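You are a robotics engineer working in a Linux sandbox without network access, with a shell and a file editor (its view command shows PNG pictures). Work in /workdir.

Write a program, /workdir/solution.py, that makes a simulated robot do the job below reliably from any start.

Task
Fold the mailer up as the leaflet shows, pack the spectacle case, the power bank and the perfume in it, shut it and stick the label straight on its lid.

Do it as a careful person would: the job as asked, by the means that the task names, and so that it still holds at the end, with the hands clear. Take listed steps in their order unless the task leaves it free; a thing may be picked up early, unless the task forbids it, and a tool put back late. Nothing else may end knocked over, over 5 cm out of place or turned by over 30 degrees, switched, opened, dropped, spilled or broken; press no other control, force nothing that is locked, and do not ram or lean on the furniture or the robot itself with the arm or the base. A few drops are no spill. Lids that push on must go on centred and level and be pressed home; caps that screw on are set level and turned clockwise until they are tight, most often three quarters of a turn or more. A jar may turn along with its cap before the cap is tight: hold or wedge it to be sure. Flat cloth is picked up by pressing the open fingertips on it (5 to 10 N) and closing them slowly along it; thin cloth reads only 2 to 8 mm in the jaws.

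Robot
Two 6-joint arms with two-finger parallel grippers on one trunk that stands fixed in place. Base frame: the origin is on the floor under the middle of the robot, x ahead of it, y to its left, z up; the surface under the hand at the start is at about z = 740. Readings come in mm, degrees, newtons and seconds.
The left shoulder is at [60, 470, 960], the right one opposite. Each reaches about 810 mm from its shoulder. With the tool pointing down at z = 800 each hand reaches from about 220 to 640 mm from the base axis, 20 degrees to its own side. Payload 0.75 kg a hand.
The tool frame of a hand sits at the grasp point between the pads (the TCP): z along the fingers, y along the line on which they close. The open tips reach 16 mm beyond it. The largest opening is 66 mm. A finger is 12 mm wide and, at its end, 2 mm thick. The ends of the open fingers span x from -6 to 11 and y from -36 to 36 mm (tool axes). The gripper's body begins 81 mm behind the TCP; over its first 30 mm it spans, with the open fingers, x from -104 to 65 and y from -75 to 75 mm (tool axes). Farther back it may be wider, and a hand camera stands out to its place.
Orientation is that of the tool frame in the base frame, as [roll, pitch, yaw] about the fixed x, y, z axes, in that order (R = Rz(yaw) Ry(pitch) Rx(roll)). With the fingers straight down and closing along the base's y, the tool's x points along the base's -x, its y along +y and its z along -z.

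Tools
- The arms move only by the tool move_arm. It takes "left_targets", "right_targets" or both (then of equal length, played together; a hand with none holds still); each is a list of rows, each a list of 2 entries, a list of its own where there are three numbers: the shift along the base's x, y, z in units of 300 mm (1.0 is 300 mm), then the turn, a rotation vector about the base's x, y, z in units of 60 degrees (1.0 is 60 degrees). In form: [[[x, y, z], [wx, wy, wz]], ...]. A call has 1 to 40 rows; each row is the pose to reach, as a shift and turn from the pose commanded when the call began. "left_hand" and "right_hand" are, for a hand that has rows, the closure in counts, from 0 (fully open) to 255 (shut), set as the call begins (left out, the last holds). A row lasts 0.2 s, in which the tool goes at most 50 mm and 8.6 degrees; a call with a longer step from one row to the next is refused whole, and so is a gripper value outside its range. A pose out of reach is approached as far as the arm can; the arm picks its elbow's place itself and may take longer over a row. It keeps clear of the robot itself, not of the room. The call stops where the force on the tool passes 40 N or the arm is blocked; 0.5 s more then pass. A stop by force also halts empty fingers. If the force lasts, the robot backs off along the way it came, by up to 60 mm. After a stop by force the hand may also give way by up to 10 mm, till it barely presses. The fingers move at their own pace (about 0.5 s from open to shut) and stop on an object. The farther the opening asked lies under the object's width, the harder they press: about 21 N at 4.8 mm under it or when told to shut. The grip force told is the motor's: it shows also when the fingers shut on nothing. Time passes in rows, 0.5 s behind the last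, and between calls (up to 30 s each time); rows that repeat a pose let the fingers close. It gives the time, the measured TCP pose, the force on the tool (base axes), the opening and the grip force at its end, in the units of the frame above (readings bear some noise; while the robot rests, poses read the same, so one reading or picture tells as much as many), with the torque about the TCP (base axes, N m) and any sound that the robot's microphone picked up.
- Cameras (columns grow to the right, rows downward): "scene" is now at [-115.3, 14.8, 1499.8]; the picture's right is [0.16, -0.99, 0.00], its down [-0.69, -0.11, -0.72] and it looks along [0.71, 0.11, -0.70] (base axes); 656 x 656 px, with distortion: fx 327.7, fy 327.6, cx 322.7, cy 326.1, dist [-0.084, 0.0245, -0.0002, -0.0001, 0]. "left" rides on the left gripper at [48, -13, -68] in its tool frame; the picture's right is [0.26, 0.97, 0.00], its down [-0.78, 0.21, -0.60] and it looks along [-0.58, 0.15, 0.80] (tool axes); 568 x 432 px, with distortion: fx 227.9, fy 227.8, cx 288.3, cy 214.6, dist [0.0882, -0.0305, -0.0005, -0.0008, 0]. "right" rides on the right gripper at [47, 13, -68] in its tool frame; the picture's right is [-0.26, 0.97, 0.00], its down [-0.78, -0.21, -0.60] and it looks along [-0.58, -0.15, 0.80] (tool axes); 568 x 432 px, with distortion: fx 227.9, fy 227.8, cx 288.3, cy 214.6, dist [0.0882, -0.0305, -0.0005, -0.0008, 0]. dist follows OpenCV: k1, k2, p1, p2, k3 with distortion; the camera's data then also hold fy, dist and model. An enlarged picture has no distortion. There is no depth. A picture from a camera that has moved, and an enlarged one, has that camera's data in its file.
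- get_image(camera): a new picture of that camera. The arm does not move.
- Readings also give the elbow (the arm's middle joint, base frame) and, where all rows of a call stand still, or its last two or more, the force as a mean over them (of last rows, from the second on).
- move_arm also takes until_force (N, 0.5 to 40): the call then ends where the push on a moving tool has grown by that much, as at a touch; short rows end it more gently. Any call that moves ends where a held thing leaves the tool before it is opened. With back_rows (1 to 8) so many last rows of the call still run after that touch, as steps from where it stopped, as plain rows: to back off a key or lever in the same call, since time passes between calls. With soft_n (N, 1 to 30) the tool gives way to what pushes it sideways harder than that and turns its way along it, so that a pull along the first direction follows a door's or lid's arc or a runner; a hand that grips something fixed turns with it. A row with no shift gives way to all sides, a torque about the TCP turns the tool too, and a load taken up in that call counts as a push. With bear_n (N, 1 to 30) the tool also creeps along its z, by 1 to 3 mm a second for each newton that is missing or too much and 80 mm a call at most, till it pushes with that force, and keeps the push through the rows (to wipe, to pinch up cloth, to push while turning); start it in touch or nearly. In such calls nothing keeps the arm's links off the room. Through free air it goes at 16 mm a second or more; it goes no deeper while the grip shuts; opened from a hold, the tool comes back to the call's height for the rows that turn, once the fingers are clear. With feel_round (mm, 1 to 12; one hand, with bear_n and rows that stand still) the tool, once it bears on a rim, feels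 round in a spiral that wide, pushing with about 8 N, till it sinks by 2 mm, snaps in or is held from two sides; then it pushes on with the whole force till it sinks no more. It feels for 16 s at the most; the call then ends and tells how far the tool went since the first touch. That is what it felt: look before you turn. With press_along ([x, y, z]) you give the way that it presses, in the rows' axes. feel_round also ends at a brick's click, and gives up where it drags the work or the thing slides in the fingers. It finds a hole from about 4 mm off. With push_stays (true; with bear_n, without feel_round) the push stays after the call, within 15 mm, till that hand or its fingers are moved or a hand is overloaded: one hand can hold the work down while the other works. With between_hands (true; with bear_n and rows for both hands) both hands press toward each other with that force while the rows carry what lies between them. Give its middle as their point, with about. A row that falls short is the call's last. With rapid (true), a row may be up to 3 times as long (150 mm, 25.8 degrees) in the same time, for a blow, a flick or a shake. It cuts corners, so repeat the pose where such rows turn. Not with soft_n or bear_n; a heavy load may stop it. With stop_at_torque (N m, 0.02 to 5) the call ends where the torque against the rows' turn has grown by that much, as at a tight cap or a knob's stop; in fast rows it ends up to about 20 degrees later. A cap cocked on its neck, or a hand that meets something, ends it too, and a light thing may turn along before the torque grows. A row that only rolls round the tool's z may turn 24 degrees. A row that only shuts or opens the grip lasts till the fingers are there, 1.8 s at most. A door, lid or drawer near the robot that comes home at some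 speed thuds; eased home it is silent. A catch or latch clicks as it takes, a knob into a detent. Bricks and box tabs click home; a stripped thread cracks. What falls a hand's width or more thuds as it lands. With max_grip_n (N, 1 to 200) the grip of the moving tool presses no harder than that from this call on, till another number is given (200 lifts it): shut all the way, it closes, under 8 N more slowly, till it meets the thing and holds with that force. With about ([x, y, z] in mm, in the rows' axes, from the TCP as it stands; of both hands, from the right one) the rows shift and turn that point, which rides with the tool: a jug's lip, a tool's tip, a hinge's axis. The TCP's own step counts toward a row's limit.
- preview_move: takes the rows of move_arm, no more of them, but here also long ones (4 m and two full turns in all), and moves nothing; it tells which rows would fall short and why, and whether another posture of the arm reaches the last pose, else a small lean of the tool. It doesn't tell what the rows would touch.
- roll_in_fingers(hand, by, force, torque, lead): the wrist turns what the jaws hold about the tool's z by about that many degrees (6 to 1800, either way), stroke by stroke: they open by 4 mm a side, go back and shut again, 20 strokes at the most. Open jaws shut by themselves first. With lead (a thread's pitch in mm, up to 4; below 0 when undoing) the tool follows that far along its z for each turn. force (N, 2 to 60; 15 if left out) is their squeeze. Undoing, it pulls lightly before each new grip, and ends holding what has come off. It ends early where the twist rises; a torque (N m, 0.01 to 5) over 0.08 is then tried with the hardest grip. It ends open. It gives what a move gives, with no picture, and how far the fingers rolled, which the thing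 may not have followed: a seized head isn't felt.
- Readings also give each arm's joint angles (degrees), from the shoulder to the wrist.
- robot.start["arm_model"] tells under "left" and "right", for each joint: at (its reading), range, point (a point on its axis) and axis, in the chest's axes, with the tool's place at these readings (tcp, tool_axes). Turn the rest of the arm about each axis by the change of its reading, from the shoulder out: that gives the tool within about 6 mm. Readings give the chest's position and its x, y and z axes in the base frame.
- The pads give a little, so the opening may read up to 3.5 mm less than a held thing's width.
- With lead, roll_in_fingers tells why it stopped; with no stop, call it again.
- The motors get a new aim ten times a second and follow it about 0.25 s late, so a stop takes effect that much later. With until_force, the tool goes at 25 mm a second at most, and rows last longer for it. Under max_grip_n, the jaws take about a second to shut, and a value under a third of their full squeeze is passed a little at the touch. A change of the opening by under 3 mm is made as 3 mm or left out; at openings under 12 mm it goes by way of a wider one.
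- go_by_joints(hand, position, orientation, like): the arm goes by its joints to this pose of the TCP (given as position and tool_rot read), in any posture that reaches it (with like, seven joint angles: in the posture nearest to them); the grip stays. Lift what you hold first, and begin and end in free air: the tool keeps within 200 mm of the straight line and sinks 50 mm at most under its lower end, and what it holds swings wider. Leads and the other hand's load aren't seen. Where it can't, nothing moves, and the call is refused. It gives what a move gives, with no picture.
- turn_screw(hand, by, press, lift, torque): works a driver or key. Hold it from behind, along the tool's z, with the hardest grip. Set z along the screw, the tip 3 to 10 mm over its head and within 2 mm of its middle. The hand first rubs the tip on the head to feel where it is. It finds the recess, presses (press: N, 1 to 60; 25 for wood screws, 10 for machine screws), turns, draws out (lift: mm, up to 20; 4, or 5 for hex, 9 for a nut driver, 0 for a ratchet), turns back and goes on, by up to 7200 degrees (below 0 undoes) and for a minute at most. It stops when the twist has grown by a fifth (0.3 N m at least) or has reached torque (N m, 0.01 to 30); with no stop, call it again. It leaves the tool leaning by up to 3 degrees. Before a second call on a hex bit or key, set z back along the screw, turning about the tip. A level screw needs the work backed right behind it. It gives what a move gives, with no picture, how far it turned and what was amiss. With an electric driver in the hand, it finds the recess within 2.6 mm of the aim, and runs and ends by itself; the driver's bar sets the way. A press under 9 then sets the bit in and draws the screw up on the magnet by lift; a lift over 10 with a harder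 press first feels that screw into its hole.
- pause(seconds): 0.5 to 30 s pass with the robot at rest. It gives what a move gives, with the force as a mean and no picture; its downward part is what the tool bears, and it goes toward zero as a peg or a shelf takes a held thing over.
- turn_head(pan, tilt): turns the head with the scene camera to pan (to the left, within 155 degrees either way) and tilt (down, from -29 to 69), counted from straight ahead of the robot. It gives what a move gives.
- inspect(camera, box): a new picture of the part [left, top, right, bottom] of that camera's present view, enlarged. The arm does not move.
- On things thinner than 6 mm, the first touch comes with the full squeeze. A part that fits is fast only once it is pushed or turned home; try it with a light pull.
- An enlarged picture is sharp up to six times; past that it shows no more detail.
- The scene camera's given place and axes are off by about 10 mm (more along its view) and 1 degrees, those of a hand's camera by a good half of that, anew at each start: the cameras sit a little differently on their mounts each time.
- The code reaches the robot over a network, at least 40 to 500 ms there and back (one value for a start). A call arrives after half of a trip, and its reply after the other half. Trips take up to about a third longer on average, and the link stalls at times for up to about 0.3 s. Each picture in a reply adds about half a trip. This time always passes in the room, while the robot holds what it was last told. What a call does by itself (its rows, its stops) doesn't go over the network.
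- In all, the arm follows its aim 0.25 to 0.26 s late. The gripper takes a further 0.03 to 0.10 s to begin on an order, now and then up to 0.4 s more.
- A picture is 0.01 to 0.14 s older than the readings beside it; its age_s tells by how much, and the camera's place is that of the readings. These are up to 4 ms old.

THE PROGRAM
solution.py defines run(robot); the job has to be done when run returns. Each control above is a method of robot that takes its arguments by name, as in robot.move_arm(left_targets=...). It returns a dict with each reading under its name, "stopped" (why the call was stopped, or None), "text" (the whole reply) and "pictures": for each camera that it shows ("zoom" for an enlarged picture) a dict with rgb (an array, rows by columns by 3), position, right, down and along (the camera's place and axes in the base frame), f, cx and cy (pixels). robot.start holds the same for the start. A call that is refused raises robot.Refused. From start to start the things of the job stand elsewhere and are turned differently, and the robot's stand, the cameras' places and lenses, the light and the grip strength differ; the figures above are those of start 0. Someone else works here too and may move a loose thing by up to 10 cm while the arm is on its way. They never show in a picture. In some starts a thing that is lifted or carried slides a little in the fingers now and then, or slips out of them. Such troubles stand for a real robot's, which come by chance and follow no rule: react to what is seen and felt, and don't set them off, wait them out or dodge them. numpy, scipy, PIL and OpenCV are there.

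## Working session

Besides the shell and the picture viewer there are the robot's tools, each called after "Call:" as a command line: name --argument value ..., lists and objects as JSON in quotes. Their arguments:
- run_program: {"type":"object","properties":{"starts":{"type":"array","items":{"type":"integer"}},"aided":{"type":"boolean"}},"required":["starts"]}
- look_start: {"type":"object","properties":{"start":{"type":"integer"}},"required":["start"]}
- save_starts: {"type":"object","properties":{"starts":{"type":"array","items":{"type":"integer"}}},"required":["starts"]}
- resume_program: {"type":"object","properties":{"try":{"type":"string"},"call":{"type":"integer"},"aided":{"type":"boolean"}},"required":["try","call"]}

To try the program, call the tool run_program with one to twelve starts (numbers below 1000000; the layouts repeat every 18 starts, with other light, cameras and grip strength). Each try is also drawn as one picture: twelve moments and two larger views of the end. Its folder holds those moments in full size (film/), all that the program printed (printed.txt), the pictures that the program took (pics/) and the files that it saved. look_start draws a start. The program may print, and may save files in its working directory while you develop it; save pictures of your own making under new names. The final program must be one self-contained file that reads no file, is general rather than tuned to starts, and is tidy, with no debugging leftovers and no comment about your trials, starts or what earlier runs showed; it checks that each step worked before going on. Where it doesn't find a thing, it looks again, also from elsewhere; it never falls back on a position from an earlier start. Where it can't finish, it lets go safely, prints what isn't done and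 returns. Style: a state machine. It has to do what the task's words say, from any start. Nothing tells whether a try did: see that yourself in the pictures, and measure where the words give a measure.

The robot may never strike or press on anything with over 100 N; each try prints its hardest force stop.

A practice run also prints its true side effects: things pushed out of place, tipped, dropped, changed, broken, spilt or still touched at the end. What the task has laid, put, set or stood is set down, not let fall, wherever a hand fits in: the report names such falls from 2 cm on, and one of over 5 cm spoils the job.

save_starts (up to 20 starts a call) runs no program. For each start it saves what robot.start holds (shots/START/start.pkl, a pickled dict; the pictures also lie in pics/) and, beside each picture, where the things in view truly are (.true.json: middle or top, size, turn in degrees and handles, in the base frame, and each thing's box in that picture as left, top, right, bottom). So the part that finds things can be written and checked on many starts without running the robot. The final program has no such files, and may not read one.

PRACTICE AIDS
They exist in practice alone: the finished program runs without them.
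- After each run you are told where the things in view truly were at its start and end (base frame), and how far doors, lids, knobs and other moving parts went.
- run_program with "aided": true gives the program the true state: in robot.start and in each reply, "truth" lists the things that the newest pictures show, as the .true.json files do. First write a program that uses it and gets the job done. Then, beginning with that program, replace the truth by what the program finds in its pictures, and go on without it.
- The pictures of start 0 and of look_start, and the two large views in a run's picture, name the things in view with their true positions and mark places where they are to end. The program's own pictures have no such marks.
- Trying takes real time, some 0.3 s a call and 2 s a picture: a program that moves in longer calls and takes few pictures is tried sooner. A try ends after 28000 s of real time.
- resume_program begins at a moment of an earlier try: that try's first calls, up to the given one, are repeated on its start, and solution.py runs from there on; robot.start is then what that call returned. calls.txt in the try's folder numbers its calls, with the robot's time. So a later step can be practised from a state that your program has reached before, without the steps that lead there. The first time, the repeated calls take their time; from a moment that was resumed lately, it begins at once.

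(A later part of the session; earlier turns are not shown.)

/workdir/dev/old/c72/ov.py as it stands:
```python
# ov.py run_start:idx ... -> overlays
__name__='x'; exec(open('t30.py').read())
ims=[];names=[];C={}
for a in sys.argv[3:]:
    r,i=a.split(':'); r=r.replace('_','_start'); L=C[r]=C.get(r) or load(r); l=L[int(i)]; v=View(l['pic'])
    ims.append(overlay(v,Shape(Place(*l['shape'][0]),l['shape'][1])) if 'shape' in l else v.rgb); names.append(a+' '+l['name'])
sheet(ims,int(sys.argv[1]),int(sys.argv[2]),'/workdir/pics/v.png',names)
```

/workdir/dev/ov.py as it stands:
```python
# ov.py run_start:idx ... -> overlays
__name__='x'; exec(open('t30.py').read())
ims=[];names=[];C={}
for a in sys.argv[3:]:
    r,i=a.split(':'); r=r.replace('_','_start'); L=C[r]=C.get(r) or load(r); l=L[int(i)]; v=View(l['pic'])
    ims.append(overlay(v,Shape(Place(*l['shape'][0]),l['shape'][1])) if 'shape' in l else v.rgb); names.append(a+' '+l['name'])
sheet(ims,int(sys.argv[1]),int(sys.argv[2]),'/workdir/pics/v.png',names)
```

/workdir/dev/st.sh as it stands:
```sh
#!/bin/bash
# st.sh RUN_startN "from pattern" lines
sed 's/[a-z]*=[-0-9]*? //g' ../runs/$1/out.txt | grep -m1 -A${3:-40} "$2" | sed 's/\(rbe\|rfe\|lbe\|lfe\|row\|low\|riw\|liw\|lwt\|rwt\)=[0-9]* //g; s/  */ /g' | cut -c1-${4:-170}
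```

```bash
cd /workdir/dev && cp shut.py old/shut_105.py && cp job.py old/job_105.py && python3 final.py && cp ../solution.py old/final_105.py
./st.sh 105_start127 "fold the tuck" 110 200
```

```text
2313 lines
## 21 fold the tuck 903.0 fw=89 llw=92 lid=-4 tf=-1
 rim [ -7.5 102.5 59.3]
 gap 1.9
 rolled 93 l [ 34.1 66.3 179.7] F [-0.2 2.2 1.2] g 1.9 llw=92 lid=-1 rlw=95 tf=94 [366. 62. 0.] t 0
 see 94 [371.7 56.7 -0.4] [ 5.7 -5.3 -0.5] 0.000 lid=-1/-3 tuck=50/48? tilt 0
## checkpoint 22 577 933.2
## 22 shut the lid 933.2 bw=90 fw=90 llw=92 lid=-3 rlw=95 tf=48?
 above l [ 75.5 -24.6 208.3] F [-0.4 0.8 1. ] g 61.8
 miss [-3.2 -1.5 0.8] [-1. 0. 0.2] rim [ -8.2 102.9 59.1]
 steer(20, 53) 95 l [ 17.1 -22.5 180.2] F [ 5.7 -4.7 2.2] g 58.5 fw=90 llw=92 lid=19 rlw=95 tf=58 [366. 62. 0.] t 0
 miss [ 1.2 -0. 1.2] [-0.6 0. 0.6] rim [ -8.1 103.2 58.8]
 steer(42, 61) 96 l [-27.8 -24. 137.9] F [0.4 0.9 3.2] g 55.9 fw=90 llw=92 lid=42 rlw=95 tf=65 [366. 62. 0.] t 0
 miss [1.6 0.8 0.7] [-0.1 0. 0.8] rim [ -8.2 102.7 58.8]
 steer(46, 80) 97 l [-30.8 -24.8 125.7] F [ 0.4 -4. 2. ] g 51.1 fw=90 llw=92 lid=48 rlw=95 tf=83 [366. 62. 0.] t 0
 miss [0.1 0.8 0.2] [-0.1 0. 0.8] rim [ -8.2 102.7 58.8]
 steer(46, 92) 98 l [-26.8 -24.8 123.2] F [-0.5 -4.2 3.5] g 47.4 fw=90 llw=92 lid=48 rlw=95 tf=97 [366. 62. 0.] t 0
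 miss [-0.7 0.8 -0.3] [-0.3 0. 0.8] rim [ -8.2 102.7 58.8]
 steer(46, 104) 99 l [-23. -24.8 121.2] F [-1.2 -5.5 2.6] g 42.9 fw=90 llw=92 lid=49 rlw=95 tf=112 [366. 62. 0.] t 0
 miss [-0.3 0.1 0. ] [-0.3 0. 0.8] rim [ -8.2 102.7 58.9]
 steer(47, 113) 100 l [-21.8 -24.1 118.2] F [-1.3 -4.5 1.9] g 38.1 fw=90 llw=92 lid=50 rlw=95 tf=121 [366. 62. 0.] t 0
 miss [-5.1 -1. -3.3] [-1.9 0. -0.2] rim [ -8.2 102.8 58.9]
 steer(53, 113) 101 l [-22.1 -23. 112.6] F [-2.4 -1.5 5.3] g 38.1 fw=90 llw=92 lid=49 rlw=95 tf=123 [366. 62. 0.] t 0
 miss [-3.9 -1.4 0.5] [-3. 0. -0.1] rim [ -9.3 104.4 57.7]
 steer(59, 112) 102 l [-27.8 -22.6 99.5] F [-1.2 -0.2 4.7] g 38.9 fw=90 llw=92 lid=58 rlw=95 tf=123 [366. 62. 0.] t 0
TROUBLE shut the lid: the fingertips have slipped off the rim
 trouble 103 l [-27.8 -22.6 99.5] F [-1.2 -0.2 4.7] g 38.9 fw=90 llw=92 lid=58 rlw=95 tf=123 [366. 62. 0.] t 0
 see 104 [387.2 116.7 15.7] [-23.8 -16.3 31.9] 0.560 lid=30/32 tuck=53/72 tilt 0
 see 105 [416.4 125.3 -16.8] [ 5.4 -7.7 -0.6] 0.000 lid=33/32 tuck=76/72 tilt 0
## checkpoint 23 611 979.8
## 23 fold the tuck 979.8 fw=90 llw=92 lid=32 tf=72
 rim [-4.7 97.9 61. ]
 gap 1.9
 opened 106 l [111.5 65.4 194.4] F [-6.7 -0.6 2. ] g 1.9 fw=90 llw=92 lid=-30 rlw=94 tf=50 [411. 133. -16.] t 0
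 rolled 107 l [ 18.9 65.8 175.1] F [-0.4 -0.2 -0.8] g 1.9 llw=95 lid=3 rlw=94 tf=98 [411. 133. -16.] t 0
 see 108 [417.1 124.6 -17.1] [ 6.1 -8.4 -0.8] 0.000 lid=4/0 tuck=54/58? tilt 0
## checkpoint 24 628 1014.1
## 24 shut the lid 1014.1 bw=90 fw=90 llw=92 rlw=94 tf=58?
 above l [ 62.3 -23.4 206.1] F [ 4.3 -1.6 1. ] g 61.4
 miss [-1. -2.3 7.9] [-0.3 0. 2.4] rim [-5.2 97.7 60.8]
 steer(20, 53) 109 l [ 14.8 -21.7 173.1] F [ 6.7 -2.4 0.2] g 58.5 fw=90 llw=92 lid=19 rlw=94 tf=73 [411. 133. -16.] t 0
 miss [-3.7 -2.5 2. ] [-1.4 0. 3. ] rim [-5.2 97.7 60.7]
 steer(42, 61) 110 l [-22.8 -21.5 137.1] F [ 4.1 -2.1 0.5] g 55.5 fw=90 llw=92 lid=38 rlw=94 tf=80 [411. 133. -16.] t 0
 miss [-2.2 -1.6 2.9] [-2.1 0. 3.8] rim [-5.1 97.7 60.7]
 steer(46, 80) 111 l [-27. -22.4 123.4] F [ 3. -1.4 1.7] g 50.0 fw=90 llw=92 lid=44 rlw=94 tf=95 [411. 133. -16.] t 0
 miss [-1.7 -1.1 2.5] [-2.6 0. 4.6] rim [-5.2 97.6 60.7]
 steer(46, 92) 112 l [-24.9 -22.9 120.9] F [ 3.4 -1.9 1.3] g 45.9 fw=90 llw=92 lid=46 rlw=94 tf=105 [411. 133. -16.] t 0
 miss [-1.7 -0.4 2.3] [-3.1 0. 5.3] rim [-5.1 97.6 60.7]
 steer(46, 104) 113 l [-22. -23.6 118.6] F [ 1.4 -2.2 1. ] g 42.2 fw=90 llw=92 lid=44 rlw=94 tf=116 [411. 133. -16.] t 0
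 miss [-2.1 -0.3 0.9] [-3.7 0. 5.5] rim [-5.2 97.7 60.7]
 steer(47, 113) 114 l [-20. -23.7 117.3] F [ 2. -2.6 1.3] g 38.5 fw=90 llw=92 lid=43 rlw=94 tf=124 [411. 133. -16.] t 0
 miss [-3. 0.1 -0.6] [-4.6 0. 5.3] rim [-5.2 97.8 60.7]
 steer(53, 113) 115 l [-24.2 -24.1 109.9] F [ 2.6 -2.3 0.6] g 38.5 fw=90 llw=92 lid=48 rlw=94 tf=124 [411. 133. -16.] t 0
 miss [-2.3 0.3 0.6] [-5.3 0. 5.5] rim [-5.4 98.3 60.1]
 steer(59, 112) 116 l [-29.4 -24.3 99.4] F [-0.7 -0. 4.3] g 38.9 fw=90 llw=92 lid=56 rlw=94 tf=124 [411. 133. -16.] t 0
 miss [-2.8 0.5 0.5] [-6. 0. 5.7] rim [-5.4 98.2 60.1]
 steer(64, 110) 117 l [-32.3 -24.5 91.4] F [ 0.5 -0.3 3.3] g 38.9 fw=90 llw=92 lid=62 rlw=94 tf=122 [411. 133. -16.] t 0
 miss [-3.1 0.2 0.8] [-6. 0. 5.9] rim [-5.5 98.3 60.1]
 steer(68, 107) 118 l [-34.7 -24.2 84.5] F [1.3 0.8 2.5] g 40.3 fw=90 llw=92 lid=66 rlw=94 tf=120 [411. 133. -16.] t 0
 miss [-3.3 0.6 -0.1] [-6. 0. 5.9] rim [-5.5 98.3 60.1]
 steer(71, 104) 119 l [-36.4 -24.6 80.4] F [ 1.2 -1.1 2.8] g 41.8 fw=90 llw=92 lid=69 rlw=94 tf=118 [411. 133. -16.] t 0
 miss [-4.4 0.5 -1.7] [-6. 0. 5.4] rim [-5.4 98.3 60. ]
 steer(73, 101) 120 l [-36.7 -24.5 78.6] F [-0.4 1.1 6. ] g 41.4 bw=91 fw=90 lid=70 rlw=94 tf=117 [411. 133. -16.] t 0
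 turned l [-47.7 -22.4 78.3] F [-2.4 1.5 2. ] g 42.2
 down l [-31. -19.1 78.4] F [ 4.2 -2.4 0.6] g 65.9
 down l [-34.8 -19.2 66.6] F [ 1.2 -0.6 2.8] g 65.9
 down l [-33.7 -19.2 65.7] F [-9. 6.8 26.6] g 64.8
 STOP 661 stopped in row 3 (left hand): the force on the tool passed its limit at 44 N (the readings are from after the stop); the commanded pose is now the measured one
TROUBLE shut the lid: stopped in row 3 (left hand): the force on the tool passed its limit at 44 N (the readings are from after the stop); the commanded pose is now the measured one
 trouble 121 l [-67.2 -20. 60.8] F [-4.6 1.9 4.8] g 65.5 fw=89 lid=92 rlw=94 tf=88 [411. 133. -16.] t 0
 see 122 [415.7 125.3 -17.1] [ 4.7 -7.7 -0.8] 0.000 lid=93/91 tuck=99/88 tilt 0
## checkpoint 25 676 1075.1
## 25 fold the tuck 1075.1 fw=89 llw=92 lid=91 tf=88
## checkpoint 26 677 1076.4
## 26 shut the lid 1076.4 fw=89 llw=92 lid=91 tf=88
 down l [-35.1 -24.1 82.3] F [-0.8 0.1 2.2] g 65.9
 down l [-37.4 -22.3 70.2] F [0.4 0.8 2.8] g 65.9
 down l [-36.9 -22.6 65.5] F [-4.5 3.5 14.1] g 65.5
 down l [-36.4 -22.7 65.5] F [-6.2 5. 24.1] g 65.5
 lid share 0.0 -10
 see 124 [416.2 124.6 -17. ] [ 4.2 -7.4 -1.2] 0.000 tilt 0
## checkpoint 27 692 1107.7
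## 27 peel the label 1107.7 fw=89 llw=92 lid=92 tf=88
 label None 0.9 [ 461. -289. 815.3] -28
 plan -1 15 [-0.3 0.9 0. ] [0. 0. 1.] [ -8.4 40.5 118.6 82.3 77.3 -63.2]
 fit 0.7 [-0.2 -1. 4. ] 0.3
 round tip [ 423.7 -314.9 821. ] F [ 0.9 -0.6 1.2] g 22.9 lab [ 459. -283. 815.] -114.0 0
 bent tip [ 424. -314.5 823.5] F [ 2.5 0.2 -3.5] g 12.2 lab [ 459. -283. 818.] -114.0 0
 pinched tip [ 423.5 -315.4 822.2] F [-4.5 -0.5 10.6] g 0.0 lab [ 459. -283. 819.] -114.0 0
 peel tip [ 423.7 -314.2 831.3] F [ 3.4 -0.4 -3.9] g 0.0 lab [ 459. -282. 823.] -114.0 12
 peel tip [ 425. -311.5 839.2] F [ 2.1 -0.4 -3.8] g 0.0 lab [ 460. -280. 827.] -114.0 14
 peel tip [ 426.1 -308.4 847.3] F [ 3.5 -0.2 -3.4] g 0.0 lab [ 461. -278. 831.] -114.0 20
 peel tip [ 427.1 -305.4 857.9] F [ 2.4 0. -3.3] g 0.0 lab [ 460. -276. 836.] -113.0 25
 peeled tip [ 425.4 -304.6 936.8] F [ 1.4 -0.5 -2.9] g 0.0 lab [ 458. -277. 914.] -112.0 27
## checkpoint 28 717 1132.2
## 28 lay the label 1132.2 llw=92 tf=88?
 hang [-2.3 10.5 -3.3 5.5 4.5 0.3] 0.6
 hang [-0.5 -0.7 -0.6 5.5 4.9 0. ] 0.6
 hover tip [386.8 94.9 878. ] F [-3. -3.5 1. ] g 0.0 lab [409. 122. 853.] -102.0 40
 lay1 tip [388.6 96.7 874.7] F [-0.2 -0.3 1.1] g 0.0 lab [411. 123. 849.] -103.0 40
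 lay0.7 tip [382.9 84.5 855.2] F [ 1.7 1.4 -1.4] g 0.0 lab [407. 113. 834.] -104.0 34
 lay0.4 tip [380.9 78.7 843.5] F [0.7 0.4 1.9] g 0.0 lab [406. 110. 828.] -104.0 28
 lay0.2 tip [380.5 76.5 833.2] F [ 0.2 -0.4 0.9] g 0.0 lab [406. 110. 822.] -104.0 21
 lay0.04 tip [379.4 75.2 824.2] F [-0.7 0.7 0.6] g 0.0 lab [405. 110. 818.] -104.0 14
 held tip [421.2 140.4 807.5] F [ 0.1 0. 12.9] g 0.0 lab [405. 109. 816.] -103.0 15
 held tip [414. 114.6 807.6] F [-0.3 0.3 12.1] g 0.0 lab [405. 109. 816.] -103.0 14
 open tip [381.3 75.4 823.7] F [-2.5 -2.9 0. ] g 14.1 lab [405. 108. 814.] -103.0 13
 out tip [377.3 71.3 822.1] F [ 4.5 3. -3.2] g 14.1 lab [405. 108. 812.] -103.0 13
 out tip [374.8 63.4 822. ] F [ 3.9 4.2 -3.3] g 14.1 lab [404. 107. 810.] -103.0 12
 out tip [366.5 39. 823.7] F [ 3.3 3.7 -3.5] g 14.1 lab [404. 107. 809.] -103.0 11
 laid tip [413.8 114.7 820.4] F [ 0.2 -0.1 -2.9] g 0.0 lab [405. 106. 804.] -103.0 2
## checkpoint 29 757 1176.7
```

```bash
cd /workdir/dev && grep -h "   rim" ../runs/105_start*/printed.txt; for s in 110 112 116 117 118 123 124 125 126 128 129; do echo $s; grep "miss" ../runs/105_start$s/printed.txt | grep rim | sed -n '1p;5p;8p;12p' | cut -c1-120; done
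```

```text
110
112
116
117
118
123
124
125
126
128
129
```

```bash
cd /workdir/dev && cat st.sh s.sh; ls ../runs/105_start127; for s in 110 112 116 117 118 123 124 125 126 127 128 129; do echo "== $s"; ./st.sh 105_start$s "fold the tuck" 60 200 | grep -E "^ rim|^ see|miss" | sed -n '1,3p;9,11p' | cut -c1-110; done
```

```text
#!/bin/bash
# st.sh RUN_startN "from pattern" lines
sed 's/[a-z]*=[-0-9]*? //g' ../runs/$1/out.txt | grep -m1 -A${3:-40} "$2" | sed 's/\(rbe\|rfe\|lbe\|lfe\|row\|low\|riw\|liw\|lwt\|rwt\)=[0-9]* //g; s/  */ /g' | cut -c1-${4:-170}
#!/bin/bash
# s.sh RUN : troubles per start
for d in /workdir/runs/$1_*; do echo "# $(basename $d) $(tail -1 $d/out.txt)"; grep -n "TROUBLE\|Traceback\|Error\|STOP" $d/out.txt | grep -v "left the tool" | cut -c1-${2:-150}; done
calls.txt
ck_1.txt
ck_10.txt
ck_11.txt
ck_12.txt
ck_13.txt
ck_14.txt
ck_15.txt
ck_16.txt
ck_17.txt
ck_18.txt
ck_19.txt
ck_2.txt
ck_20.txt
ck_21.txt
ck_22.txt
ck_23.txt
ck_24.txt
ck_25.txt
ck_26.txt
ck_27.txt
ck_28.txt
ck_29.txt
ck_3.txt
ck_4.txt
ck_5.txt
ck_6.txt
ck_7.txt
ck_8.txt
ck_9.txt
film
film.png
log.pkl
out.txt
pics
printed.txt
solution.py
== 110
 rim [-4.7 96.6 65.5]
 see 90 [370.1 62.5 -0.3] [ 5.1 -4.5 -0.7] 0.000 lid=3/-0 tuck=63/47? tilt 0
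 miss [-3. -2. 0.9] [-0.9 0. 0.3] rim [-6.1 97.3 65.5]
 miss [-4.9 -2.3 -3.3] [-2.3 0. 0.6] rim [-6.4 98. 64.8]
 miss [-2.7 -2.2 1.4] [-3.1 0. 1. ] rim [-6.4 98.1 64.8]
 miss [-2.6 -2.3 0.1] [-3.9 0. 1. ] rim [-6.5 98.9 64.4]
== 112
 rim [ -7.8 103. 59.8]
 see 108 [370.5 55.2 -2.4] [ 1.5 -4.8 -0.5] 0.000 lid=3/1 tuck=46/47? tilt 0
 miss [-3.3 -1.2 2.3] [-1. 0. 0.7] rim [ -8.2 103.2 59.3]
 miss [-7.1 -0.5 -5.4] [-2.4 0. 1.1] rim [ -8.1 103.1 59.3]
 miss [-4.1 -0.9 0.7] [-3.6 0. 1.3] rim [ -8.3 103.2 59. ]
 miss [-2.9 -0.7 2.3] [-4.5 0. 2. ] rim [ -8.3 103.3 59. ]
== 116
 rim [ -4.6 100.3 64.4]
 see 88 [370.3 54.6 -0. ] [4.3 0.6 0.3] 0.000 lid=-0/-2 tuck=48/46? tilt 0
 miss [-3.5 -3.5 -1.3] [-1.1 0. -0.4] rim [ -6.2 100.8 64.3]
 miss [-9.9 -8.7 -2.8] [-3.7 0. -1.2] rim [ -6.3 100.6 63.7]
 miss [-5.5 -8.1 3. ] [-5.3 0. -0.3] rim [ -6.3 101.1 63.4]
 miss [-6.1 -7.8 0.4] [-6. 0. -0.2] rim [ -6.2 101.4 63.4]
== 117
 rim [-7.7 99.5 64.3]
 see 90 [368.9 58.4 0.3] [ 6.9 -3.6 -0.6] 0.010 lid=-2/-4 tuck=50/48? tilt 0
 miss [-0.3 -2.4 1.3] [-0.1 0. 0.4] rim [-8.2 99.9 64.2]
 miss [-4.3 -2.8 -1.7] [-1.5 0. -0.5] rim [ -8.2 100.2 64.1]
 miss [-3.9 -3.9 0.4] [-2.7 0. -0.3] rim [ -8.2 100.4 64.2]
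 miss [-4.7 -4. -1.2] [-4.1 0. -0.7] rim [-8.3 99.9 64.2]
== 118
 rim [-3. 99.6 63.8]
 see 97 [367.6 55. -0.4] [14.6 2. 0.4] 0.000 lid=2/-1 tuck=46/47? tilt 0
 miss [-4.9 -1. 0.9] [-1.5 0. 0.3] rim [ -4.5 100.3 63.5]
 miss [-4.7 0.9 -4.7] [-4.1 0. -2.5] rim [ -5. 101.5 62.3]
 miss [-3. 2. -1.9] [-5. 0. -3.] rim [ -5.1 101.7 62. ]
 miss [-2.9 1.9 -3. ] [-5.9 0. -3.9] rim [ -5.1 101.6 62. ]
== 123
 rim [ -5.9 102.7 59.7]
 see 93 [366.6 55.1 -1.2] [-3.4 1.1 0.4] 0.000 lid=3/-1 tuck=47/48? tilt 0
 miss [-1.3 -2.1 0.6] [-0.4 0. 0.2] rim [ -7.3 103.5 59.6]
 miss [-6.3 -3.6 -2.7] [-2.2 0. 0.2] rim [ -7.3 104. 59.5]
 miss [-4.3 -3.4 2.8] [-3.5 0. 1. ] rim [ -7.6 104.7 59.2]
 miss [-4.1 -3.7 0.9] [-4.7 0. 1.3] rim [ -7.6 104.6 59.2]
== 124
 rim [ -6.1 102. 61.6]
 see 98 [355.1 51.1 -8.5] [ 6.1 -1.9 0. ] 0.000 lid=2/-0 tuck=47/50? tilt 0
 miss [-1.2 -1.7 0.7] [-0.4 0. 0.2] rim [ -6. 101.9 61.6]
 miss [-3.4 -0.1 -1.2] [-1.7 0. 0.2] rim [ -7. 103.5 60.3]
 miss [-3.8 -0.5 -0. ] [-2.8 0. 0.2] rim [ -7.1 103.6 60.4]
 miss [-3.6 -0.8 -0.8] [-3.9 0. -0. ] rim [ -7.1 103.6 60.3]
== 125
 rim [-3.2 99.7 63.2]
 see 90 [365.2 57.1 -0.9] [-2.8 4.1 0.6] 0.002 lid=2/0 tuck=74/48? tilt 0
 see 92 [365.4 57.2 -0.8] [-2.6 4.2 0.9] 0.002 lid=2/0 tuck=64/48 tilt 0
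 miss [ 0. -3.9 1.9] [-1. 0. 0.3] rim [-6.9 98.5 64.1]
 miss [-0.4 -3.9 0.3] [-1.1 0. 0.4] rim [-6.9 98.6 64. ]
 miss [-0.9 -4.1 0.6] [-1.4 0. 0.6] rim [-6.9 98.5 64. ]
== 126
 rim [ -4.9 100. 63.9]
 see 89 [367. 54.6 0.5] [-6. 3.6 0.5] 0.000 lid=-0/-2 tuck=49/48? tilt 0
 miss [-4.9 -2.6 1.8] [-1.5 0. 0.5] rim [ -4.3 100.6 63.6]
 miss [-3.8 -2. -1.7] [-2.2 0. 0.4] rim [ -4.7 101.5 62.9]
 miss [-3.3 -2.3 0.3] [-3.2 0. 0.5] rim [ -4.7 101.5 62.9]
 miss [-2.5 -2. 1. ] [-3.9 0. 0.7] rim [ -4.7 101.7 62.8]
== 127
 rim [ -7.5 102.5 59.3]
 see 94 [371.7 56.7 -0.4] [ 5.7 -5.3 -0.5] 0.000 lid=-1/-3 tuck=50/48? tilt 0
 miss [-3.2 -1.5 0.8] [-1. 0. 0.2] rim [ -8.2 102.9 59.1]
 miss [-5.1 -1. -3.3] [-1.9 0. -0.2] rim [ -8.2 102.8 58.9]
 miss [-3.9 -1.4 0.5] [-3. 0. -0.1] rim [ -9.3 104.4 57.7]
 see 104 [387.2 116.7 15.7] [-23.8 -16.3 31.9] 0.560 lid=30/32 tuck=53/72 tilt 0
== 128
 rim [ -6.2 100.9 61.9]
 see 89 [371.5 60.7 -0.6] [ 5.5 -2.3 -0.6] 0.000 lid=0/-1 tuck=44/48? tilt 0
 miss [-2.2 -1.5 1.8] [-0.7 0. 0.5] rim [ -8.3 101.2 61.8]
 miss [-4.8 -1.4 -1.7] [-1. 0. 1.3] rim [ -8.4 101. 61.7]
 miss [-3.6 -1.7 2.1] [-2.1 0. 1.9] rim [ -8.5 101.3 61.8]
 miss [-3.5 -1.8 0.7] [-3.1 0. 2.1] rim [ -9. 102. 61.2]
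== 129
 rim [-2.8 98.4 65. ]
 see 90 [370.5 54.1 -0.2] [ 0.5 -0.9 -0.2] 0.000 lid=-0/-1 tuck=46/47? tilt 0
 miss [-2.5 -3. -0.3] [-0.7 0. -0.1] rim [-4.3 99. 64.6]
 miss [-5.6 -5.1 -2.4] [-1.4 0. -1.1] rim [-4.5 99.7 63.8]
 miss [-4.7 -5.5 0.1] [-2.8 0. -1.1] rim [-4.6 99.7 63.8]
 miss [-4.3 -5.7 -0.4] [-4.1 0. -1.2] rim [ -4.6 100. 63.8]
```

```bash
cd /workdir/dev && ./st.sh 105_start124 "fold the left wing" 42 190; echo; ./st.sh 105_start112 "lift the lid" 60 190 | sed '/raise the back/q'
```

```text
## 19 fold the left wing 984.1 tf=-1
 held r [-4.9 24. 57.5] F [-0.3 1.8 4.4] g 0.0
 behind l [ 97.5 123.7 118.9] F [ 3.6 -0.2 -0.6] g 65.7
 led l [ 45.1 125.1 122.4] F [ 4.5 -0.1 -3.7] g 65.4
 led l [ 29.4 115.2 120.7] F [-0.7 3.1 1.5] g 65.4
 led l [ 17.3 86.9 121.4] F [-3.5 2.7 0.4] g 65.7
 led l [ 34.5 61.6 126.4] F [-4.7 2.8 0.8] g 65.9
 squeezed 89 l [ 63.7 54.9 125.4] F [1.1 2.2 5.5] g 6.2 bw=88 fw=90 llw=172 lid=-2 [357. 55. -2.] t 0
 see 90 [361.2 53.4 -1.3] [ 4.2 -1.6 0.5] 0.000 lid=-3/-3 left wing=92/94 tilt 0
## checkpoint 20 572 1035.9
## 20 fold the right wing 1035.9 llw=94 lid=-3 tf=-1
 held l [-13.5 22.6 52.3] F [ 1.9 -2.7 7.2] g 0.0
 behind r [ 95.6 124.9 122.1] F [ 0.1 -0. -0.8] g 65.7
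 led r [ 46. 123.6 122.7] F [ 5.5 -1.1 -3.2] g 65.4
 led r [ 31. 112.5 123. ] F [-0.9 4.3 1.8] g 65.4
 led r [ 31.4 92.5 126.7] F [-1.6 7.6 2.4] g 65.2
 led r [ 51.6 71. 131.3] F [-1.6 5.1 1.7] g 65.5
 squeezed 91 r [ 64.8 55.4 124.5] F [-0.5 0.5 2.6] g 0.0 bw=91 fw=90 llw=94 lid=4 rlw=26 [357. 57. -1.] t 0
 see 92 [350.5 50.8 -9.4] [ 3.5 -1.2 -0.6] 0.000 lid=4/2 right wing=25/25 tilt 0
TROUBLE fold the right wing: the right wing crease stands at 25 degrees
 trouble 93 l [-46. 240. 167.8] F [ 0. -0.2 -2.1] g 0.0 llw=94 lid=2 rlw=25 tf=-1 [347. 52. -9.] t 0
 see 94 [350.6 50.8 -9.3] [ 3.6 -1.2 -0.5] 0.000 lid=4/2 right wing=25/25 tilt 0
## checkpoint 21 604 1098.1
## 21 fold the right wing 1098.1 llw=94 lid=2 rlw=25 tf=-1
 held l [-11.9 21.7 52.2] F [ 0.4 -1.1 12.4] g 0.0
 behind r [ 89.7 124. 121. ] F [ 0.4 -0.5 -2.4] g 65.9
 led r [ 34.9 123.4 117.5] F [ 2. -2.1 -3.7] g 65.9
 led r [ 20.9 113.4 116.4] F [-0.4 3.4 2.5] g 65.8
 led r [ 12.3 90.2 116.9] F [-1.5 3.6 1.9] g 65.9
 led r [ 32.8 64.6 123.3] F [-3.7 3.9 1.1] g 65.9
 squeezed 95 r [ 64.2 60.9 122.7] F [-0.1 7.4 4. ] g 4.8 bw=88 fw=90 lid=-1 rlw=172 [349. 53. -8.] t 0
 see 96 [354.6 51.5 -8.2] [ 5.6 -1.5 -0. ] 0.000 lid=-1/-1 right wing=85/96 tilt 0
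## checkpoint 22 628 1151.9
## 22 fold the tuck 1151.9 llw=94 lid=-1 rlw=96 tf=-1
 rim [ -6.1 102. 61.6]
 gap 2.0
 rolled 97 l [ 28. 66.4 177.3] F [-1.9 0.9 1.3] g 2.0 llw=94 lid=3 rlw=96 tf=94 [349. 53. -9.] t 0
 see 98 [355.1 51.1 -8.5] [ 6.1 -1.9 0. ] 0.000 lid=2/-0 tuck=47/50? tilt 0
## checkpoint 23 643 1185.7
## 23 shut the lid 1185.7 bw=89 fw=90 llw=94 rlw=96 tf=50?
 above l [ 66.8 -23.6 205.5] F [ 0.8 -0.4 -0.7] g 61.5
 miss [-1.2 -1.7 0.7] [-0.4 0. 0.2] rim [ -6. 101.9 61.6]
 steer(20, 53) 99 l [ 15.1 -22.3 180.3] F [ 5.9 -4.4 1.1] g 58.2 fw=90 llw=94 lid=17 rlw=96 tf=59 [349. 53. -9.] t 0

## 3 lift the lid 129.2 
 dragged [ 35. 139.3 6.3] [ 37.6 140.1 1.5]
 see 24 [264.4 11. -4.2] [ 0.4 -7. -0.1] 0.005 lid=-0/0? tilt 0
 dragged [ 37.3 139.4 6.3] [ 39.7 139.8 3.4]
 see 25 [258. 4.8 -0.3] [ 1. -7.2 -0.3] 0.004 lid=-1/-0? tilt 0
 dragged [ 46.9 139. 6.3] [ 41.9 146.4 4.3]
 see 26 [287.1 -1. 7.6] [ 0.1 -8. -0.3] 0.006 lid=-1/-0? tilt 0
TROUBLE lift the lid: the mailer does not slide
 trouble 27 l [ 22.3 188.2 103.8] F [ 1.2 -3.4 -1.8] g 0.0 [287. 7. 8.] t 0
 see 28 [287.2 -1.2 7.6] [ 0.2 -8.2 -0.3] 0.007 lid=-1/-0? tilt 0
## checkpoint 4 99 192.0
## 4 lift the lid 192.0 
 dragged [ 41.6 140.5 6.5] [ 39.1 145.4 2.6]
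 see 29 [298.5 -0.5 13.4] [ 0.5 -8.5 -0.1] 0.006 lid=-1/-0? tilt 0
 dragged [ 40.1 138.8 6.4] [ 40.3 143.7 4.2]
 see 30 [306.4 -1.6 16.8] [ 1.4 -8.6 -0.1] 0.007 lid=-1/-0? tilt 0
 pry 2.7/6.5 2.9/-3.0 2.8/-3.3 2.9/-6.2 3.0/-6.5 5.3/-6.9 8.5/-6.8 13.2/-6.9 16.9/-6.5 20.2/-6.9 22.5/-7.2 26.2/-6.7 32.5/-44.1
 pried 31 l [175.9 88.2 32.5] F [ 2.1 -6.9 -2.2] g 65.5 llw=1 [304. 1. 19.] t 0
 lid l [232.9 115.7 28.9] F [-2.8 3.4 1.2] g 65.5
 see 32 [302.6 -6.5 18.6] [ 0.6 -6.5 -0.3] 0.004 lid=-1/0 tilt 0
 dragged [ 40.3 143. 5.9] [ 39.9 141.7 4.1]
 see 33 [314.4 -3. 19.4] [ 1.4 -9. -0.2] 0.005 lid=-1/0? tilt 0
 pry 2.6/6.3 2.9/0.2 2.9/-2.7 2.7/-4.3 2.6/-4.5 2.8/-6.2 3.1/-6.8 3.9/-7.2 10.1/-7.6 12.6/-7.6 15.3/-7.8 17.9/-8.1 21.7/-8.3 25.5/-9.0 31.5/-43.8
 pried 34 l [176.1 90. 31.5] F [ 1.8 -4.8 -2.5] g 65.9 llw=1 [311. -3. 23.] t 0
 lid l [234.4 116.2 28.2] F [-2.7 3.7 0.7] g 65.9
 see 35 [310.3 -10.4 22.2] [ 0.3 -6.4 -0.6] 0.004 lid=-1/0 tilt 0
 pry 2.5/8.8 2.9/7.0 2.6/-4.2 2.6/-4.2 2.8/-6.5 2.8/-6.5 3.5/-8.0 6.3/-9.4 9.7/-9.5 12.6/-9.6 14.7/-9.9 18.6/-10.2 23.1/-10.4 25.7/-10.7 29.5/-10.5 33.2/-10.5 36.8/-10.1 40.7/-10.0 46.0/-10.
 pried 36 l [200.7 110.1 46. ] F [ 7.5 -0.5 -2.3] g 65.9 llw=3 lid=25 [308. -13. 26.] t 0
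 lid l [234.2 116.4 39.4] F [-2.2 2.8 1.3] g 65.9
 see 37 [307.6 -20.3 25.4] [ 0.6 -6.3 -0.7] 0.002 lid=4/5 tilt 0
 dragged [ 42.4 142.3 6.2] [ 36.9 136. 4.1]
 see 38 [313. -3.2 20.3] [ 1. -8.2 -0.6] 0.005 lid=5/5? tilt 0
## checkpoint 5 221 381.3
## 5 raise the back wall 381.3 lid=5?
```

```bash
cd /workdir/dev && cat core.py | sed -n '1,420p'
```

```text
"""Folds the mailer, packs it, shuts it and labels it."""
import re
from collections import Counter, namedtuple
from contextlib import suppress
from functools import partial
from itertools import product, takewhile

import cv2
import numpy as np
from scipy.ndimage import map_coordinates
from scipy.optimize import least_squares
from scipy.spatial.transform import Rotation

HANDS = ("left", "right")
SIDE = {"left": 1, "right": -1}
OTHER = {"left": "right", "right": "left"}
TABLE = 740.0
UP = np.array([0.0, 0.0, 1.0])
DOWN = np.diag([-1.0, 1.0, -1.0])
OPEN, SHUT = 66.0, 0.0
TRIES = 4


class Trouble(Exception):
    """A step did not work."""


class Halt(Trouble):
    """A move was stopped or fell short."""


def require(condition, complaint):
    if not condition:
        raise Trouble(complaint)


# ---------------------------------------------------------------- geometry

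def vec(*values):
    return np.array(values, float)


def unit(v):
    v = np.asarray(v, float)
    return v / np.linalg.norm(v)


def rot(v):
    """Rotation matrix of a rotation vector in degrees."""
    return cv2.Rodrigues(np.radians(np.asarray(v, float)))[0]


def rotvec(R):
    return np.degrees(Rotation.from_matrix(R).as_rotvec())


def Rx(a):
    c, s = np.cos(np.radians(a)), np.sin(np.radians(a))
    return np.array([[1, 0, 0], [0, c, -s], [0, s, c]])


def Ry(a):
    c, s = np.cos(np.radians(a)), np.sin(np.radians(a))
    return np.array([[c, 0, s], [0, 1, 0], [-s, 0, c]])


def Rz(a):
    c, s = np.cos(np.radians(a)), np.sin(np.radians(a))
    return np.array([[c, -s, 0], [s, c, 0], [0, 0, 1]])


def wrap(a, period=360.0):
    return (a + period / 2) % period - period / 2


def leaning(heading, lean, roll=0.0):
    """Tool axes with the fingers leaning from straight down toward a heading; at roll 0 the jaws are level."""
    return Rz(heading) @ Ry(-lean) @ DOWN @ Rz(roll)


def axes(along, closing):
    """Tool axes from the way that the fingers point and the way of the tool's y."""
    z = unit(along)
    y = unit(closing - z * (closing @ z))
    return np.column_stack([np.cross(y, z), y, z])


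# ---------------------------------------------------------------- arms

UPPER_ARM, FOREARM, HAND_LENGTH = vec(59.55, 0, 300), 300.0, 199.75
JOINT_RANGE = np.array([[-175, 175], [-104, 70], [2, 178], [-175, 175], [-105, 126], [-175, 175]], float)
JOINT_LAG = vec(0.1, 0.7, 0.4, 0.2, 0.2, 0.22)       # degrees by which a moving joint trails its command
JOINT_GIVE = vec(0.8, 0.215, 0.27, 0.5, 0.27, 1.0)   # degrees by which it gives for each N m
TIP = vec(0, 0, 16)
Row = namedtuple("Row", "aim q way push command")


def shoulder(hand):
    return vec(60, 470 * SIDE[hand], 960)


def links(hand, q):
    """Elbow, wrist, TCP and tool axes of the ideal arm."""
    s = -SIDE[hand]
    upper = Rz(s * q[0]) @ Ry(q[1])
    fore = upper @ Ry(q[2])
    tool = fore @ Rz(s * q[3]) @ Ry(q[4]) @ Rz(s * q[5])
    elbow = shoulder(hand) + upper @ UPPER_ARM
    wrist = elbow + fore[:, 2] * FOREARM
    return elbow, wrist, wrist + tool[:, 2] * HAND_LENGTH, tool


def solve_joints(hand, p, R, like=None):
    """Joint angles of the ideal arm for a TCP pose, or None where it is too far."""
    s = -SIDE[hand]
    w = p - R[:, 2] * HAND_LENGTH - shoulder(hand)
    out, far, upper = np.hypot(w[0], w[1]), np.linalg.norm(w), np.linalg.norm(UPPER_ARM)
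    if not 60 < far < upper + FOREARM:
        return None
    lift = np.arctan2(out, w[2]) - np.arccos((upper ** 2 + far ** 2 - FOREARM ** 2) / (2 * upper * far))
    fore = np.degrees(np.arctan2(out - upper * np.sin(lift), w[2] - upper * np.cos(lift)))
    turn = np.degrees(np.arctan2(w[1], w[0]))
    pitch = np.degrees(lift - np.arctan2(UPPER_ARM[0], UPPER_ARM[2]))
    M = (Rz(turn) @ Ry(fore)).T @ R
    a, b, c = np.degrees([np.arctan2(M[1, 2], M[0, 2]), np.arccos(np.clip(M[2, 2], -1, 1)),
                          np.arctan2(M[2, 1], -M[2, 0])])
    both = [wrap(vec(s * turn, pitch, fore - pitch, s * (a + flip), b * (1 - flip / 90), s * (c + flip)))
            for flip in (0, 180)]
    return both[0] if like is None else min(both, key=lambda q: np.abs(q - like).sum())


def joint_margin(q):
    return min((q - JOINT_RANGE[:, 0]).min(), (JOINT_RANGE[:, 1] - q).min())


def joint_loads(hand, q, push):
    """Torques (N m) about the joints from the arm's weight, and those that make the fingertips exert a force."""
    elbow, wrist, p, R = links(hand, q)
    s, root = -SIDE[hand], shoulder(hand)
    base = Rz(s * q[0])
    axis = np.array([s * UP, base[:, 1], base[:, 1], s * unit(wrist - elbow),
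                     (base @ Ry(q[1] + q[2]) @ Rz(s * q[3]))[:, 1], s * R[:, 2]])
    origin = np.array([root, root, elbow, wrist, wrist, wrist])
    masses = ((0.8, root + 0.7 * (elbow - root), 2), (0.75, elbow + 0.55 * (wrist - elbow), 3),
              (0.75, wrist + R @ vec(-8, 0, 95), 6))
    weight = sum(-9.81e-3 * kg * np.cross(axis, at - origin)[:, 2] * (np.arange(6) < joints) for kg, at, joints in masses)
    return weight, np.cross(axis, p + R @ TIP - origin) @ push / 1000


class Arm:
    """One arm's readings, its commanded pose and the errors that lie between its readings and the truth."""

    def __init__(self, hand):
        self.hand = hand
        self.errors = np.zeros(17)      # joint zeros (6), shoulder shift (3) and tilt (2), camera shift (3) and turn (3)
        self.way = np.zeros(6)          # the way that each joint went last, -1 to 1
        self.sag = vec(0, 0.17, 0.17, 0.7, 0.6, 0)      # degrees by which a joint sinks for each N m of weight
        self.trim = np.zeros(3)
        self.push = np.zeros(3)         # the force that the fingertips are told to exert
        self.opening = OPEN
        self.read = self.q = self.force = self.gap = self.commanded = self.aim = self.aim_q = None

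    def take(self, reply):
        R = Rotation.from_euler("xyz", reply[self.hand + "_tool_rot"], degrees=True).as_matrix()
        self.read = np.array(reply[self.hand + "_position"], float), R
        told = np.delete(np.array(reply[self.hand + "_joint angles"], float), 2)
        exact = solve_joints(self.hand, *self.read, like=told)
        self.q = exact if exact is not None and np.abs(exact - told).max() < 0.4 else told
        self.force = np.array(reply[self.hand + "_force"], float)
        self.gap = reply[self.hand + "_finger_gap"]

    def pose(self, q=None, errors=None):
        """The true TCP pose at these readings."""
        e = self.errors if errors is None else errors
        p, R = links(self.hand, (self.q if q is None else q) + e[:6])[2:]
        tilt, root = rot([e[9], e[10], 0]), shoulder(self.hand)
        return root + e[6:9] + tilt @ (p - root), tilt @ R

    def point(self, offset=TIP):
        p, R = self.pose()
        return p + R @ offset

    def readings_for(self, p, R, like=None):
        """The joint readings at which the TCP truly has this pose, or None."""
        e, root = self.errors, shoulder(self.hand)
        tilt = rot([e[9], e[10], 0])
        q = solve_joints(self.hand, root + tilt.T @ (p - e[6:9] - root), tilt.T @ R, like)
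        return None if q is None else q - e[:6]

    def command_for(self, q, way, push):
        """The pose to command so that the joints come to these readings."""
        weight, load = joint_loads(self.hand, q, push)
        return links(self.hand, q + way * JOINT_LAG - weight * self.sag + load * JOINT_GIVE)[2:]

    def row(self):
        return Row(self.aim, self.aim_q, self.way, self.push, self.commanded)

    def row_after(self, last, aim, push):
        q = self.readings_for(aim[0] + self.trim, aim[1], last.q)
        require(q is not None and np.abs(q - last.q).max() <= 60 and joint_margin(q) >= 2,
                f"the {self.hand} hand does not reach")
        strain = joint_loads(self.hand, q, push - last.push)[1] * JOINT_GIVE
        way = np.clip(last.way + (q - last.q + strain) / 0.25, -1, 1)
        return Row(aim, q, way, push, self.command_for(q, way, push))

    def start_over(self):
        """Aims at where the tool is, as the robot does after a stop."""
        self.commanded, self.aim, self.aim_q = self.read, self.pose(), self.q
        self.way, self.trim, self.push = np.zeros(6), np.zeros(3), np.zeros(3)

    def learn_sag(self):
        """After a move through free air, learns from where the shoulder and the elbow came to rest."""
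        weight = joint_loads(self.hand, self.q, np.zeros(3))[0]
        for joint in (1, 2):
            if abs(self.way[joint]) == 1 and weight[joint] > 2:
                self.sag[joint] += 0.3 * np.clip((self.q - self.aim_q)[joint] / weight[joint], -0.2, 0.2)

    def room(self, p, R):
        """How many degrees the joints keep from their ends and from a straight wrist or elbow."""
        q = self.readings_for(p, R)
        return -99.0 if q is None else min(joint_margin(q), q[4] - 8, q[2] - 18, 168 - q[2])


def span(a, b, step, turn):
    """How many steps of these sizes lie between two poses."""
    return max(np.linalg.norm(b[0] - a[0]) / step, np.linalg.norm(rotvec(b[1] @ a[1].T)) / turn)


def between(a, b, t, pivot=np.zeros(3)):
    """A pose between two, with a point of the tool on a straight line."""
    return pose_at((a[0] + a[1] @ pivot) * (1 - t) + (b[0] + b[1] @ pivot) * t, rot(rotvec(b[1] @ a[1].T) * t) @ a[1], pivot)


def pose_at(point, R, offset=TIP):
    """The TCP pose that puts a point of the tool at a place."""
    return np.asarray(point, float) - R @ offset, R


def raised(pose, height):
    return vec(*pose[0][:2], max(pose[0][2], height)), pose[1]


class Rig:
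    """The robot, moved in true poses."""

    def __init__(self, robot):
        self.robot = robot
        self.arms = {hand: Arm(hand) for hand in HANDS}
        self.scene_error = np.zeros(6)
        self.scene = None
        self.clicks = 0
        self.reply = self.take(robot.start)

    def take(self, reply):
        for arm in self.arms.values():
            arm.take(reply)
        self.clicks += sum(line.count("click") for line in reply["text"].splitlines() if line.startswith("heard"))
        self.reply = reply
        return reply

    def jump(self, hand, pose):
        """Goes to a pose through free air by the joints, after which the commanded pose is known."""
        arm = self.arms[hand]
        q = arm.readings_for(*pose)
        p, R = arm.command_for(q, np.zeros(6), np.zeros(3))
        angles = Rotation.from_matrix(R).as_euler("xyz", degrees=True)
        self.take(self.robot.go_by_joints(hand=hand, position=p.tolist(), orientation=angles.tolist(),
                                          like=np.insert(q, 2, 0).tolist()))
        arm.commanded, arm.aim, arm.aim_q = (p, R), pose, q
        arm.trim, arm.push, arm.way = np.zeros(3), np.zeros(3), np.zeros(6)

    @staticmethod
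    def cut(last, row):
        """A row as so many that none is too long for the robot."""
        parts = int(max(span(last[hand].command, row[hand].command, 48, 8.3) for hand in row)) + 1
        return [{hand: row[hand]._replace(command=between(last[hand].command, row[hand].command, n / parts)) for hand in row}
                for n in range(1, parts + 1)]

    def rows_for(self, paths, pushes, step, turn, pivot):
        """Cuts the paths into rows; a row gives for each hand the aim, its readings, way and push, and the command."""
        rows = [{hand: self.arms[hand].row() for hand in paths}]
        for k in range(max(len(path) for path in paths.values())):
            start = rows[-1]
            goals = {hand: path[min(k, len(path) - 1)] for hand, path in paths.items()}
            push = {hand: pushes[hand][min(k, len(pushes[hand]) - 1)] for hand in paths}
            count = int(np.ceil(max(max(span(start[hand].aim, goal, step, turn), 1,
                                        np.linalg.norm(push[hand] - start[hand].push) / 3)
                                    for hand, goal in goals.items())))
            for t in np.arange(1, count + 1) / count:
                last = rows[-1]
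                rows += self.cut(last, {hand: self.arms[hand].row_after(last[hand], between(start[hand].aim, goal, t, pivot),
                                                                        start[hand].push * (1 - t) + push[hand] * t)
                                        for hand, goal in goals.items()})
        return rows[1:]

    def move(self, paths, step=40.0, turn=7.0, rest=0, grip=None, push=None, pivot=TIP, **options):
        """Moves hands along lists of true poses; push gives the force that a hand is to exert, or one for each pose."""
        pushes = {hand: np.atleast_2d((push or {}).get(hand, np.zeros(3))) for hand in paths}
        rows = self.rows_for(paths, pushes, step, turn, pivot)
        for hand, gap in (grip or {}).items():
            self.arms[hand].opening = gap
        self.play(rows + rows[-1:] * rest, **options)

    def play(self, rows, carrying=False, **options):
        """Sends rows to the robot. Card that springs out of the fingers ends a call; unless a thing is being carried,
        the rows then go on."""
        while rows:
            count = sum(1 for _ in takewhile(lambda row: all(span(self.arms[hand].commanded, row[hand].command, 1e4, 160) < 1
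                                                             for hand in row), rows[:40]))
            call, done, rows = dict(options), rows[:count], rows[count:]
            for hand in done[0]:
                p0, R0 = self.arms[hand].commanded
                call[hand + "_targets"] = [[((p - p0) / 300).tolist(), (rotvec(R @ R0.T) / 60).tolist()]
                                           for p, R in (row[hand].command for row in done)]
                call[hand + "_hand"] = round(255 * (1 - self.arms[hand].opening / OPEN))
            reply = self.take(self.robot.move_arm(**call))
            for hand, row in done[-1].items():
                arm = self.arms[hand]
                arm.aim, arm.aim_q, arm.way, arm.push, arm.commanded = row
            stop = reply["stopped"] or ("a hand fell short of its way" if "out of reach" in reply["text"] else None)
            if stop and "left the tool" in stop and not carrying:
                rows = self.resumed(done[min(count, int(re.search(r"\d+", stop)[0])) - 1:] + rows)
            elif stop:
                for arm in self.arms.values():
                    arm.start_over()
                raise Halt(stop)

    def resumed(self, rows):
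        """The rows that lead both hands from where a stop left them back to these rows."""
        rows = [{hand: row.get(hand, arm.row()) for hand, arm in self.arms.items()} for row in rows]
        for arm in self.arms.values():
            arm.commanded = arm.read
        return self.cut({hand: arm.row() for hand, arm in self.arms.items()}, rows[0]) + rows

    def by_joints(self, hand, pose, start=None):
        """Poses on the way to a pose on which all joints turn evenly."""
        arm = self.arms[hand]
        first, last = arm.aim_q if start is None else arm.readings_for(*start), arm.readings_for(*pose)
        require(first is not None and last is not None, f"the {hand} hand does not reach")
        count = int(np.abs(last - first).max() / 12) + 1
        return [arm.pose(first + (last - first) * t) for t in np.arange(1, count + 1) / count]

    def over(self, hand, pose, height):
        """Poses on the way by the joints to a pose or above it, all at this height or higher."""
        return [raised(stop, height) for stop in self.by_joints(hand, raised(pose, height))]

    def go(self, hand, *poses, **options):
        for name in ("grip", "push"):
            if name in options:
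                options[name] = {hand: options[name]}
        self.move({hand: list(poses)}, **options)

    def shift(self, hand, by, **options):
        p, R = self.arms[hand].aim
        self.go(hand, (p + by, R), **options)

    def grip(self, hand, opening, rest=2, **options):
        self.go(hand, self.arms[hand].aim, grip=opening, rest=rest, **options)

    def miss(self, hand, offset=TIP):
        """By how much a point of the tool falls short of its aim."""
        arm = self.arms[hand]
        return arm.aim[0] + arm.aim[1] @ offset - arm.point(offset)

    def settle(self, hand, offset=TIP, within=0.8, tries=3):
        """Trims the command in free air till the point is at its aim."""
        arm = self.arms[hand]
        for _ in range(tries):
            miss = self.miss(hand, offset)
            if np.linalg.norm(miss) < within:
                break
            arm.trim = np.clip(arm.trim + 0.6 * miss, -6, 6)
            self.go(hand, arm.aim, rest=1)

    def look(self, camera, at=None, half=None):
        """A picture of a camera; with a point and a half width, an enlarged one of what lies round that point."""
        if at is None:
            view = View(self.robot.get_image(camera=camera)["pictures"][camera])
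        else:
            middle = self.scene.project(at)
            size = half * self.scene.focal[0] / ((at - self.scene.pose[0]) @ self.scene.pose[1][:, 2])
            box = np.clip(np.r_[middle - size, middle + size], 0, self.scene.rgb.shape[0]).astype(int)
            view = View(self.robot.inspect(camera=camera, box=box.tolist())["pictures"]["zoom"])
        if camera == "scene":
            view.pose = moved(view.told, self.scene_error)
            if at is None:
                self.scene = view
        else:
            arm = self.arms[camera]
            p, R = arm.read
            view.hand, view.q, view.gap = camera, arm.q, arm.gap
            view.mount = R.T @ (view.told[0] - p), R.T @ view.told[1]
            view.pose = hand_camera(arm, view.q, view.mount)
        return view
```

```bash
cd /workdir/dev && cat job0.py | sed -n '1,400p' | grep -n "def drag" -A42; grep -n "def pry" -A62 fold.py; python3 ov.py 3 520 105_112:23 105_112:24 105_112:25 105_112:26 105_112:29 105_112:30
```

```text
107:    def pry(self, hand, crease, radius, pinch, height, slant=0.0, side=1):
108-        """Raises a flat panel to a height by pressing a fingertip against its edge, whose normal is turned by slant."""
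109-        normal, finger = Rz(slant) @ crease.out, FINGER * [1, side, 1]
110-
111-        def stop(t, out=1.0, up=0.0):
112-            point = crease.point(t, radius) + crease.turn(t) @ normal * out
113-            return point + UP * (level - CARD / 2 + up), Rz(slant) @ crease.fork(15 - 0.2 * t, side)
114-
115-        def outside():
116-            point = hand.where(finger) + UP * (CARD / 2 - level)
117-            t = crease.polar(point)[0]
118-            return (point - crease.point(t, radius)) @ crease.turn(t) @ normal
119-
120-        level = 0.5
121-        log = []  # dev
122-        hand.travel(stop(0, 7, 70), stop(0, 7, 8), offset=finger, grip=OPEN)
123-        hand.settle(finger)
124-        hand.go(stop(0, 7), offset=finger, push=-4 * UP, step=4)
125-        level, edge = hand.where(finger)[2], outside()
126-        log.append((level, edge))  # dev
127-        for force in (4, 7, 10, 13):
128-            hand.go(stop(0, 0), offset=finger, push=-force * normal - (3 + force / 6) * UP, step=3, braced=0.75)
129-            edge, before = outside(), edge
130-            log.append((hand.where(finger)[2], edge))  # dev
131-            if force > 4 and edge < 3.5 and before - edge < 0.8:
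132-                break
133-        level, reached = min(level, hand.where(finger)[2]), 0.0
134-        for lift in (0, 2, 5, 10, *range(14, height + 30, 4)):
135-            t = np.degrees(np.arcsin(min(lift, reached + 10) / radius))
136-            lifting = (crease.force(t, radius) + UP * (1.5 + 0.5 * max(0, lift - reached - 10))) * min(1, lift / 6)
137-            hand.go(stop(t, edge), offset=finger, step=9, braced=0.85, push=lifting - crease.turn(t) @ normal * pinch)
138-            log.append((hand.where(finger)[2], outside()))  # dev
139-            if outside() < edge - 10:
140-                break
141-            reached = hand.where(finger)[2] - level
142-            if reached > height:
143-                break
144-        say('   pry', ' '.join(f'{z:.1f}/{o:.1f}' for z, o in log))
145-        self.mark('pried', hand, finger)
146-        hand.go(stop(t, 3), stop(t * 0.6, 14), offset=finger, step=12, braced=0.7)
147-
148-    def sweep(self, hand, crease, start, end, radius, tool, inward, run_up):
149-        """Slips a fingertip under a panel that has been pried up, or behind one that stands beyond the starting angle,
150-        and folds the panel on. The fingertip's radius and the tool's axes go by the angle."""
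151-        finger, level = INNER, 0.0
152-
153-        def stop(t, out=0.0, up=0.0):
154-            point = crease.point(t, radius(t) + out, min(3, t / 5))
155-            return (*point[:2], max(point[2], level) + up), tool(t)
156-
157-        if start:
158-            hand.travel(stop(start, 0, 70), stop(start), offset=finger, grip=OPEN)
159-        else:
160-            hand.travel(stop(0, run_up, 20), stop(0, run_up, 6), offset=finger, grip=OPEN)
161-            hand.go(stop(0, run_up, -1), offset=finger, push=-4 * UP, step=4)
162-            level = hand.where(finger)[2] + 2.4
163-            hand.go(stop(0, run_up), offset=finger)
164-            hand.settle(finger)
165-            say('   level', level - 2.4, hand.where(finger))
166-            level += 0.8
167-            hand.go(stop(0), offset=finger, step=8, push=UP)
168-        self.mark('under', hand, finger)
169-        hand.go(*map(stop, arc(start, end)), offset=finger, step=radius(end) / 7, rest=1, braced=0.7,
```

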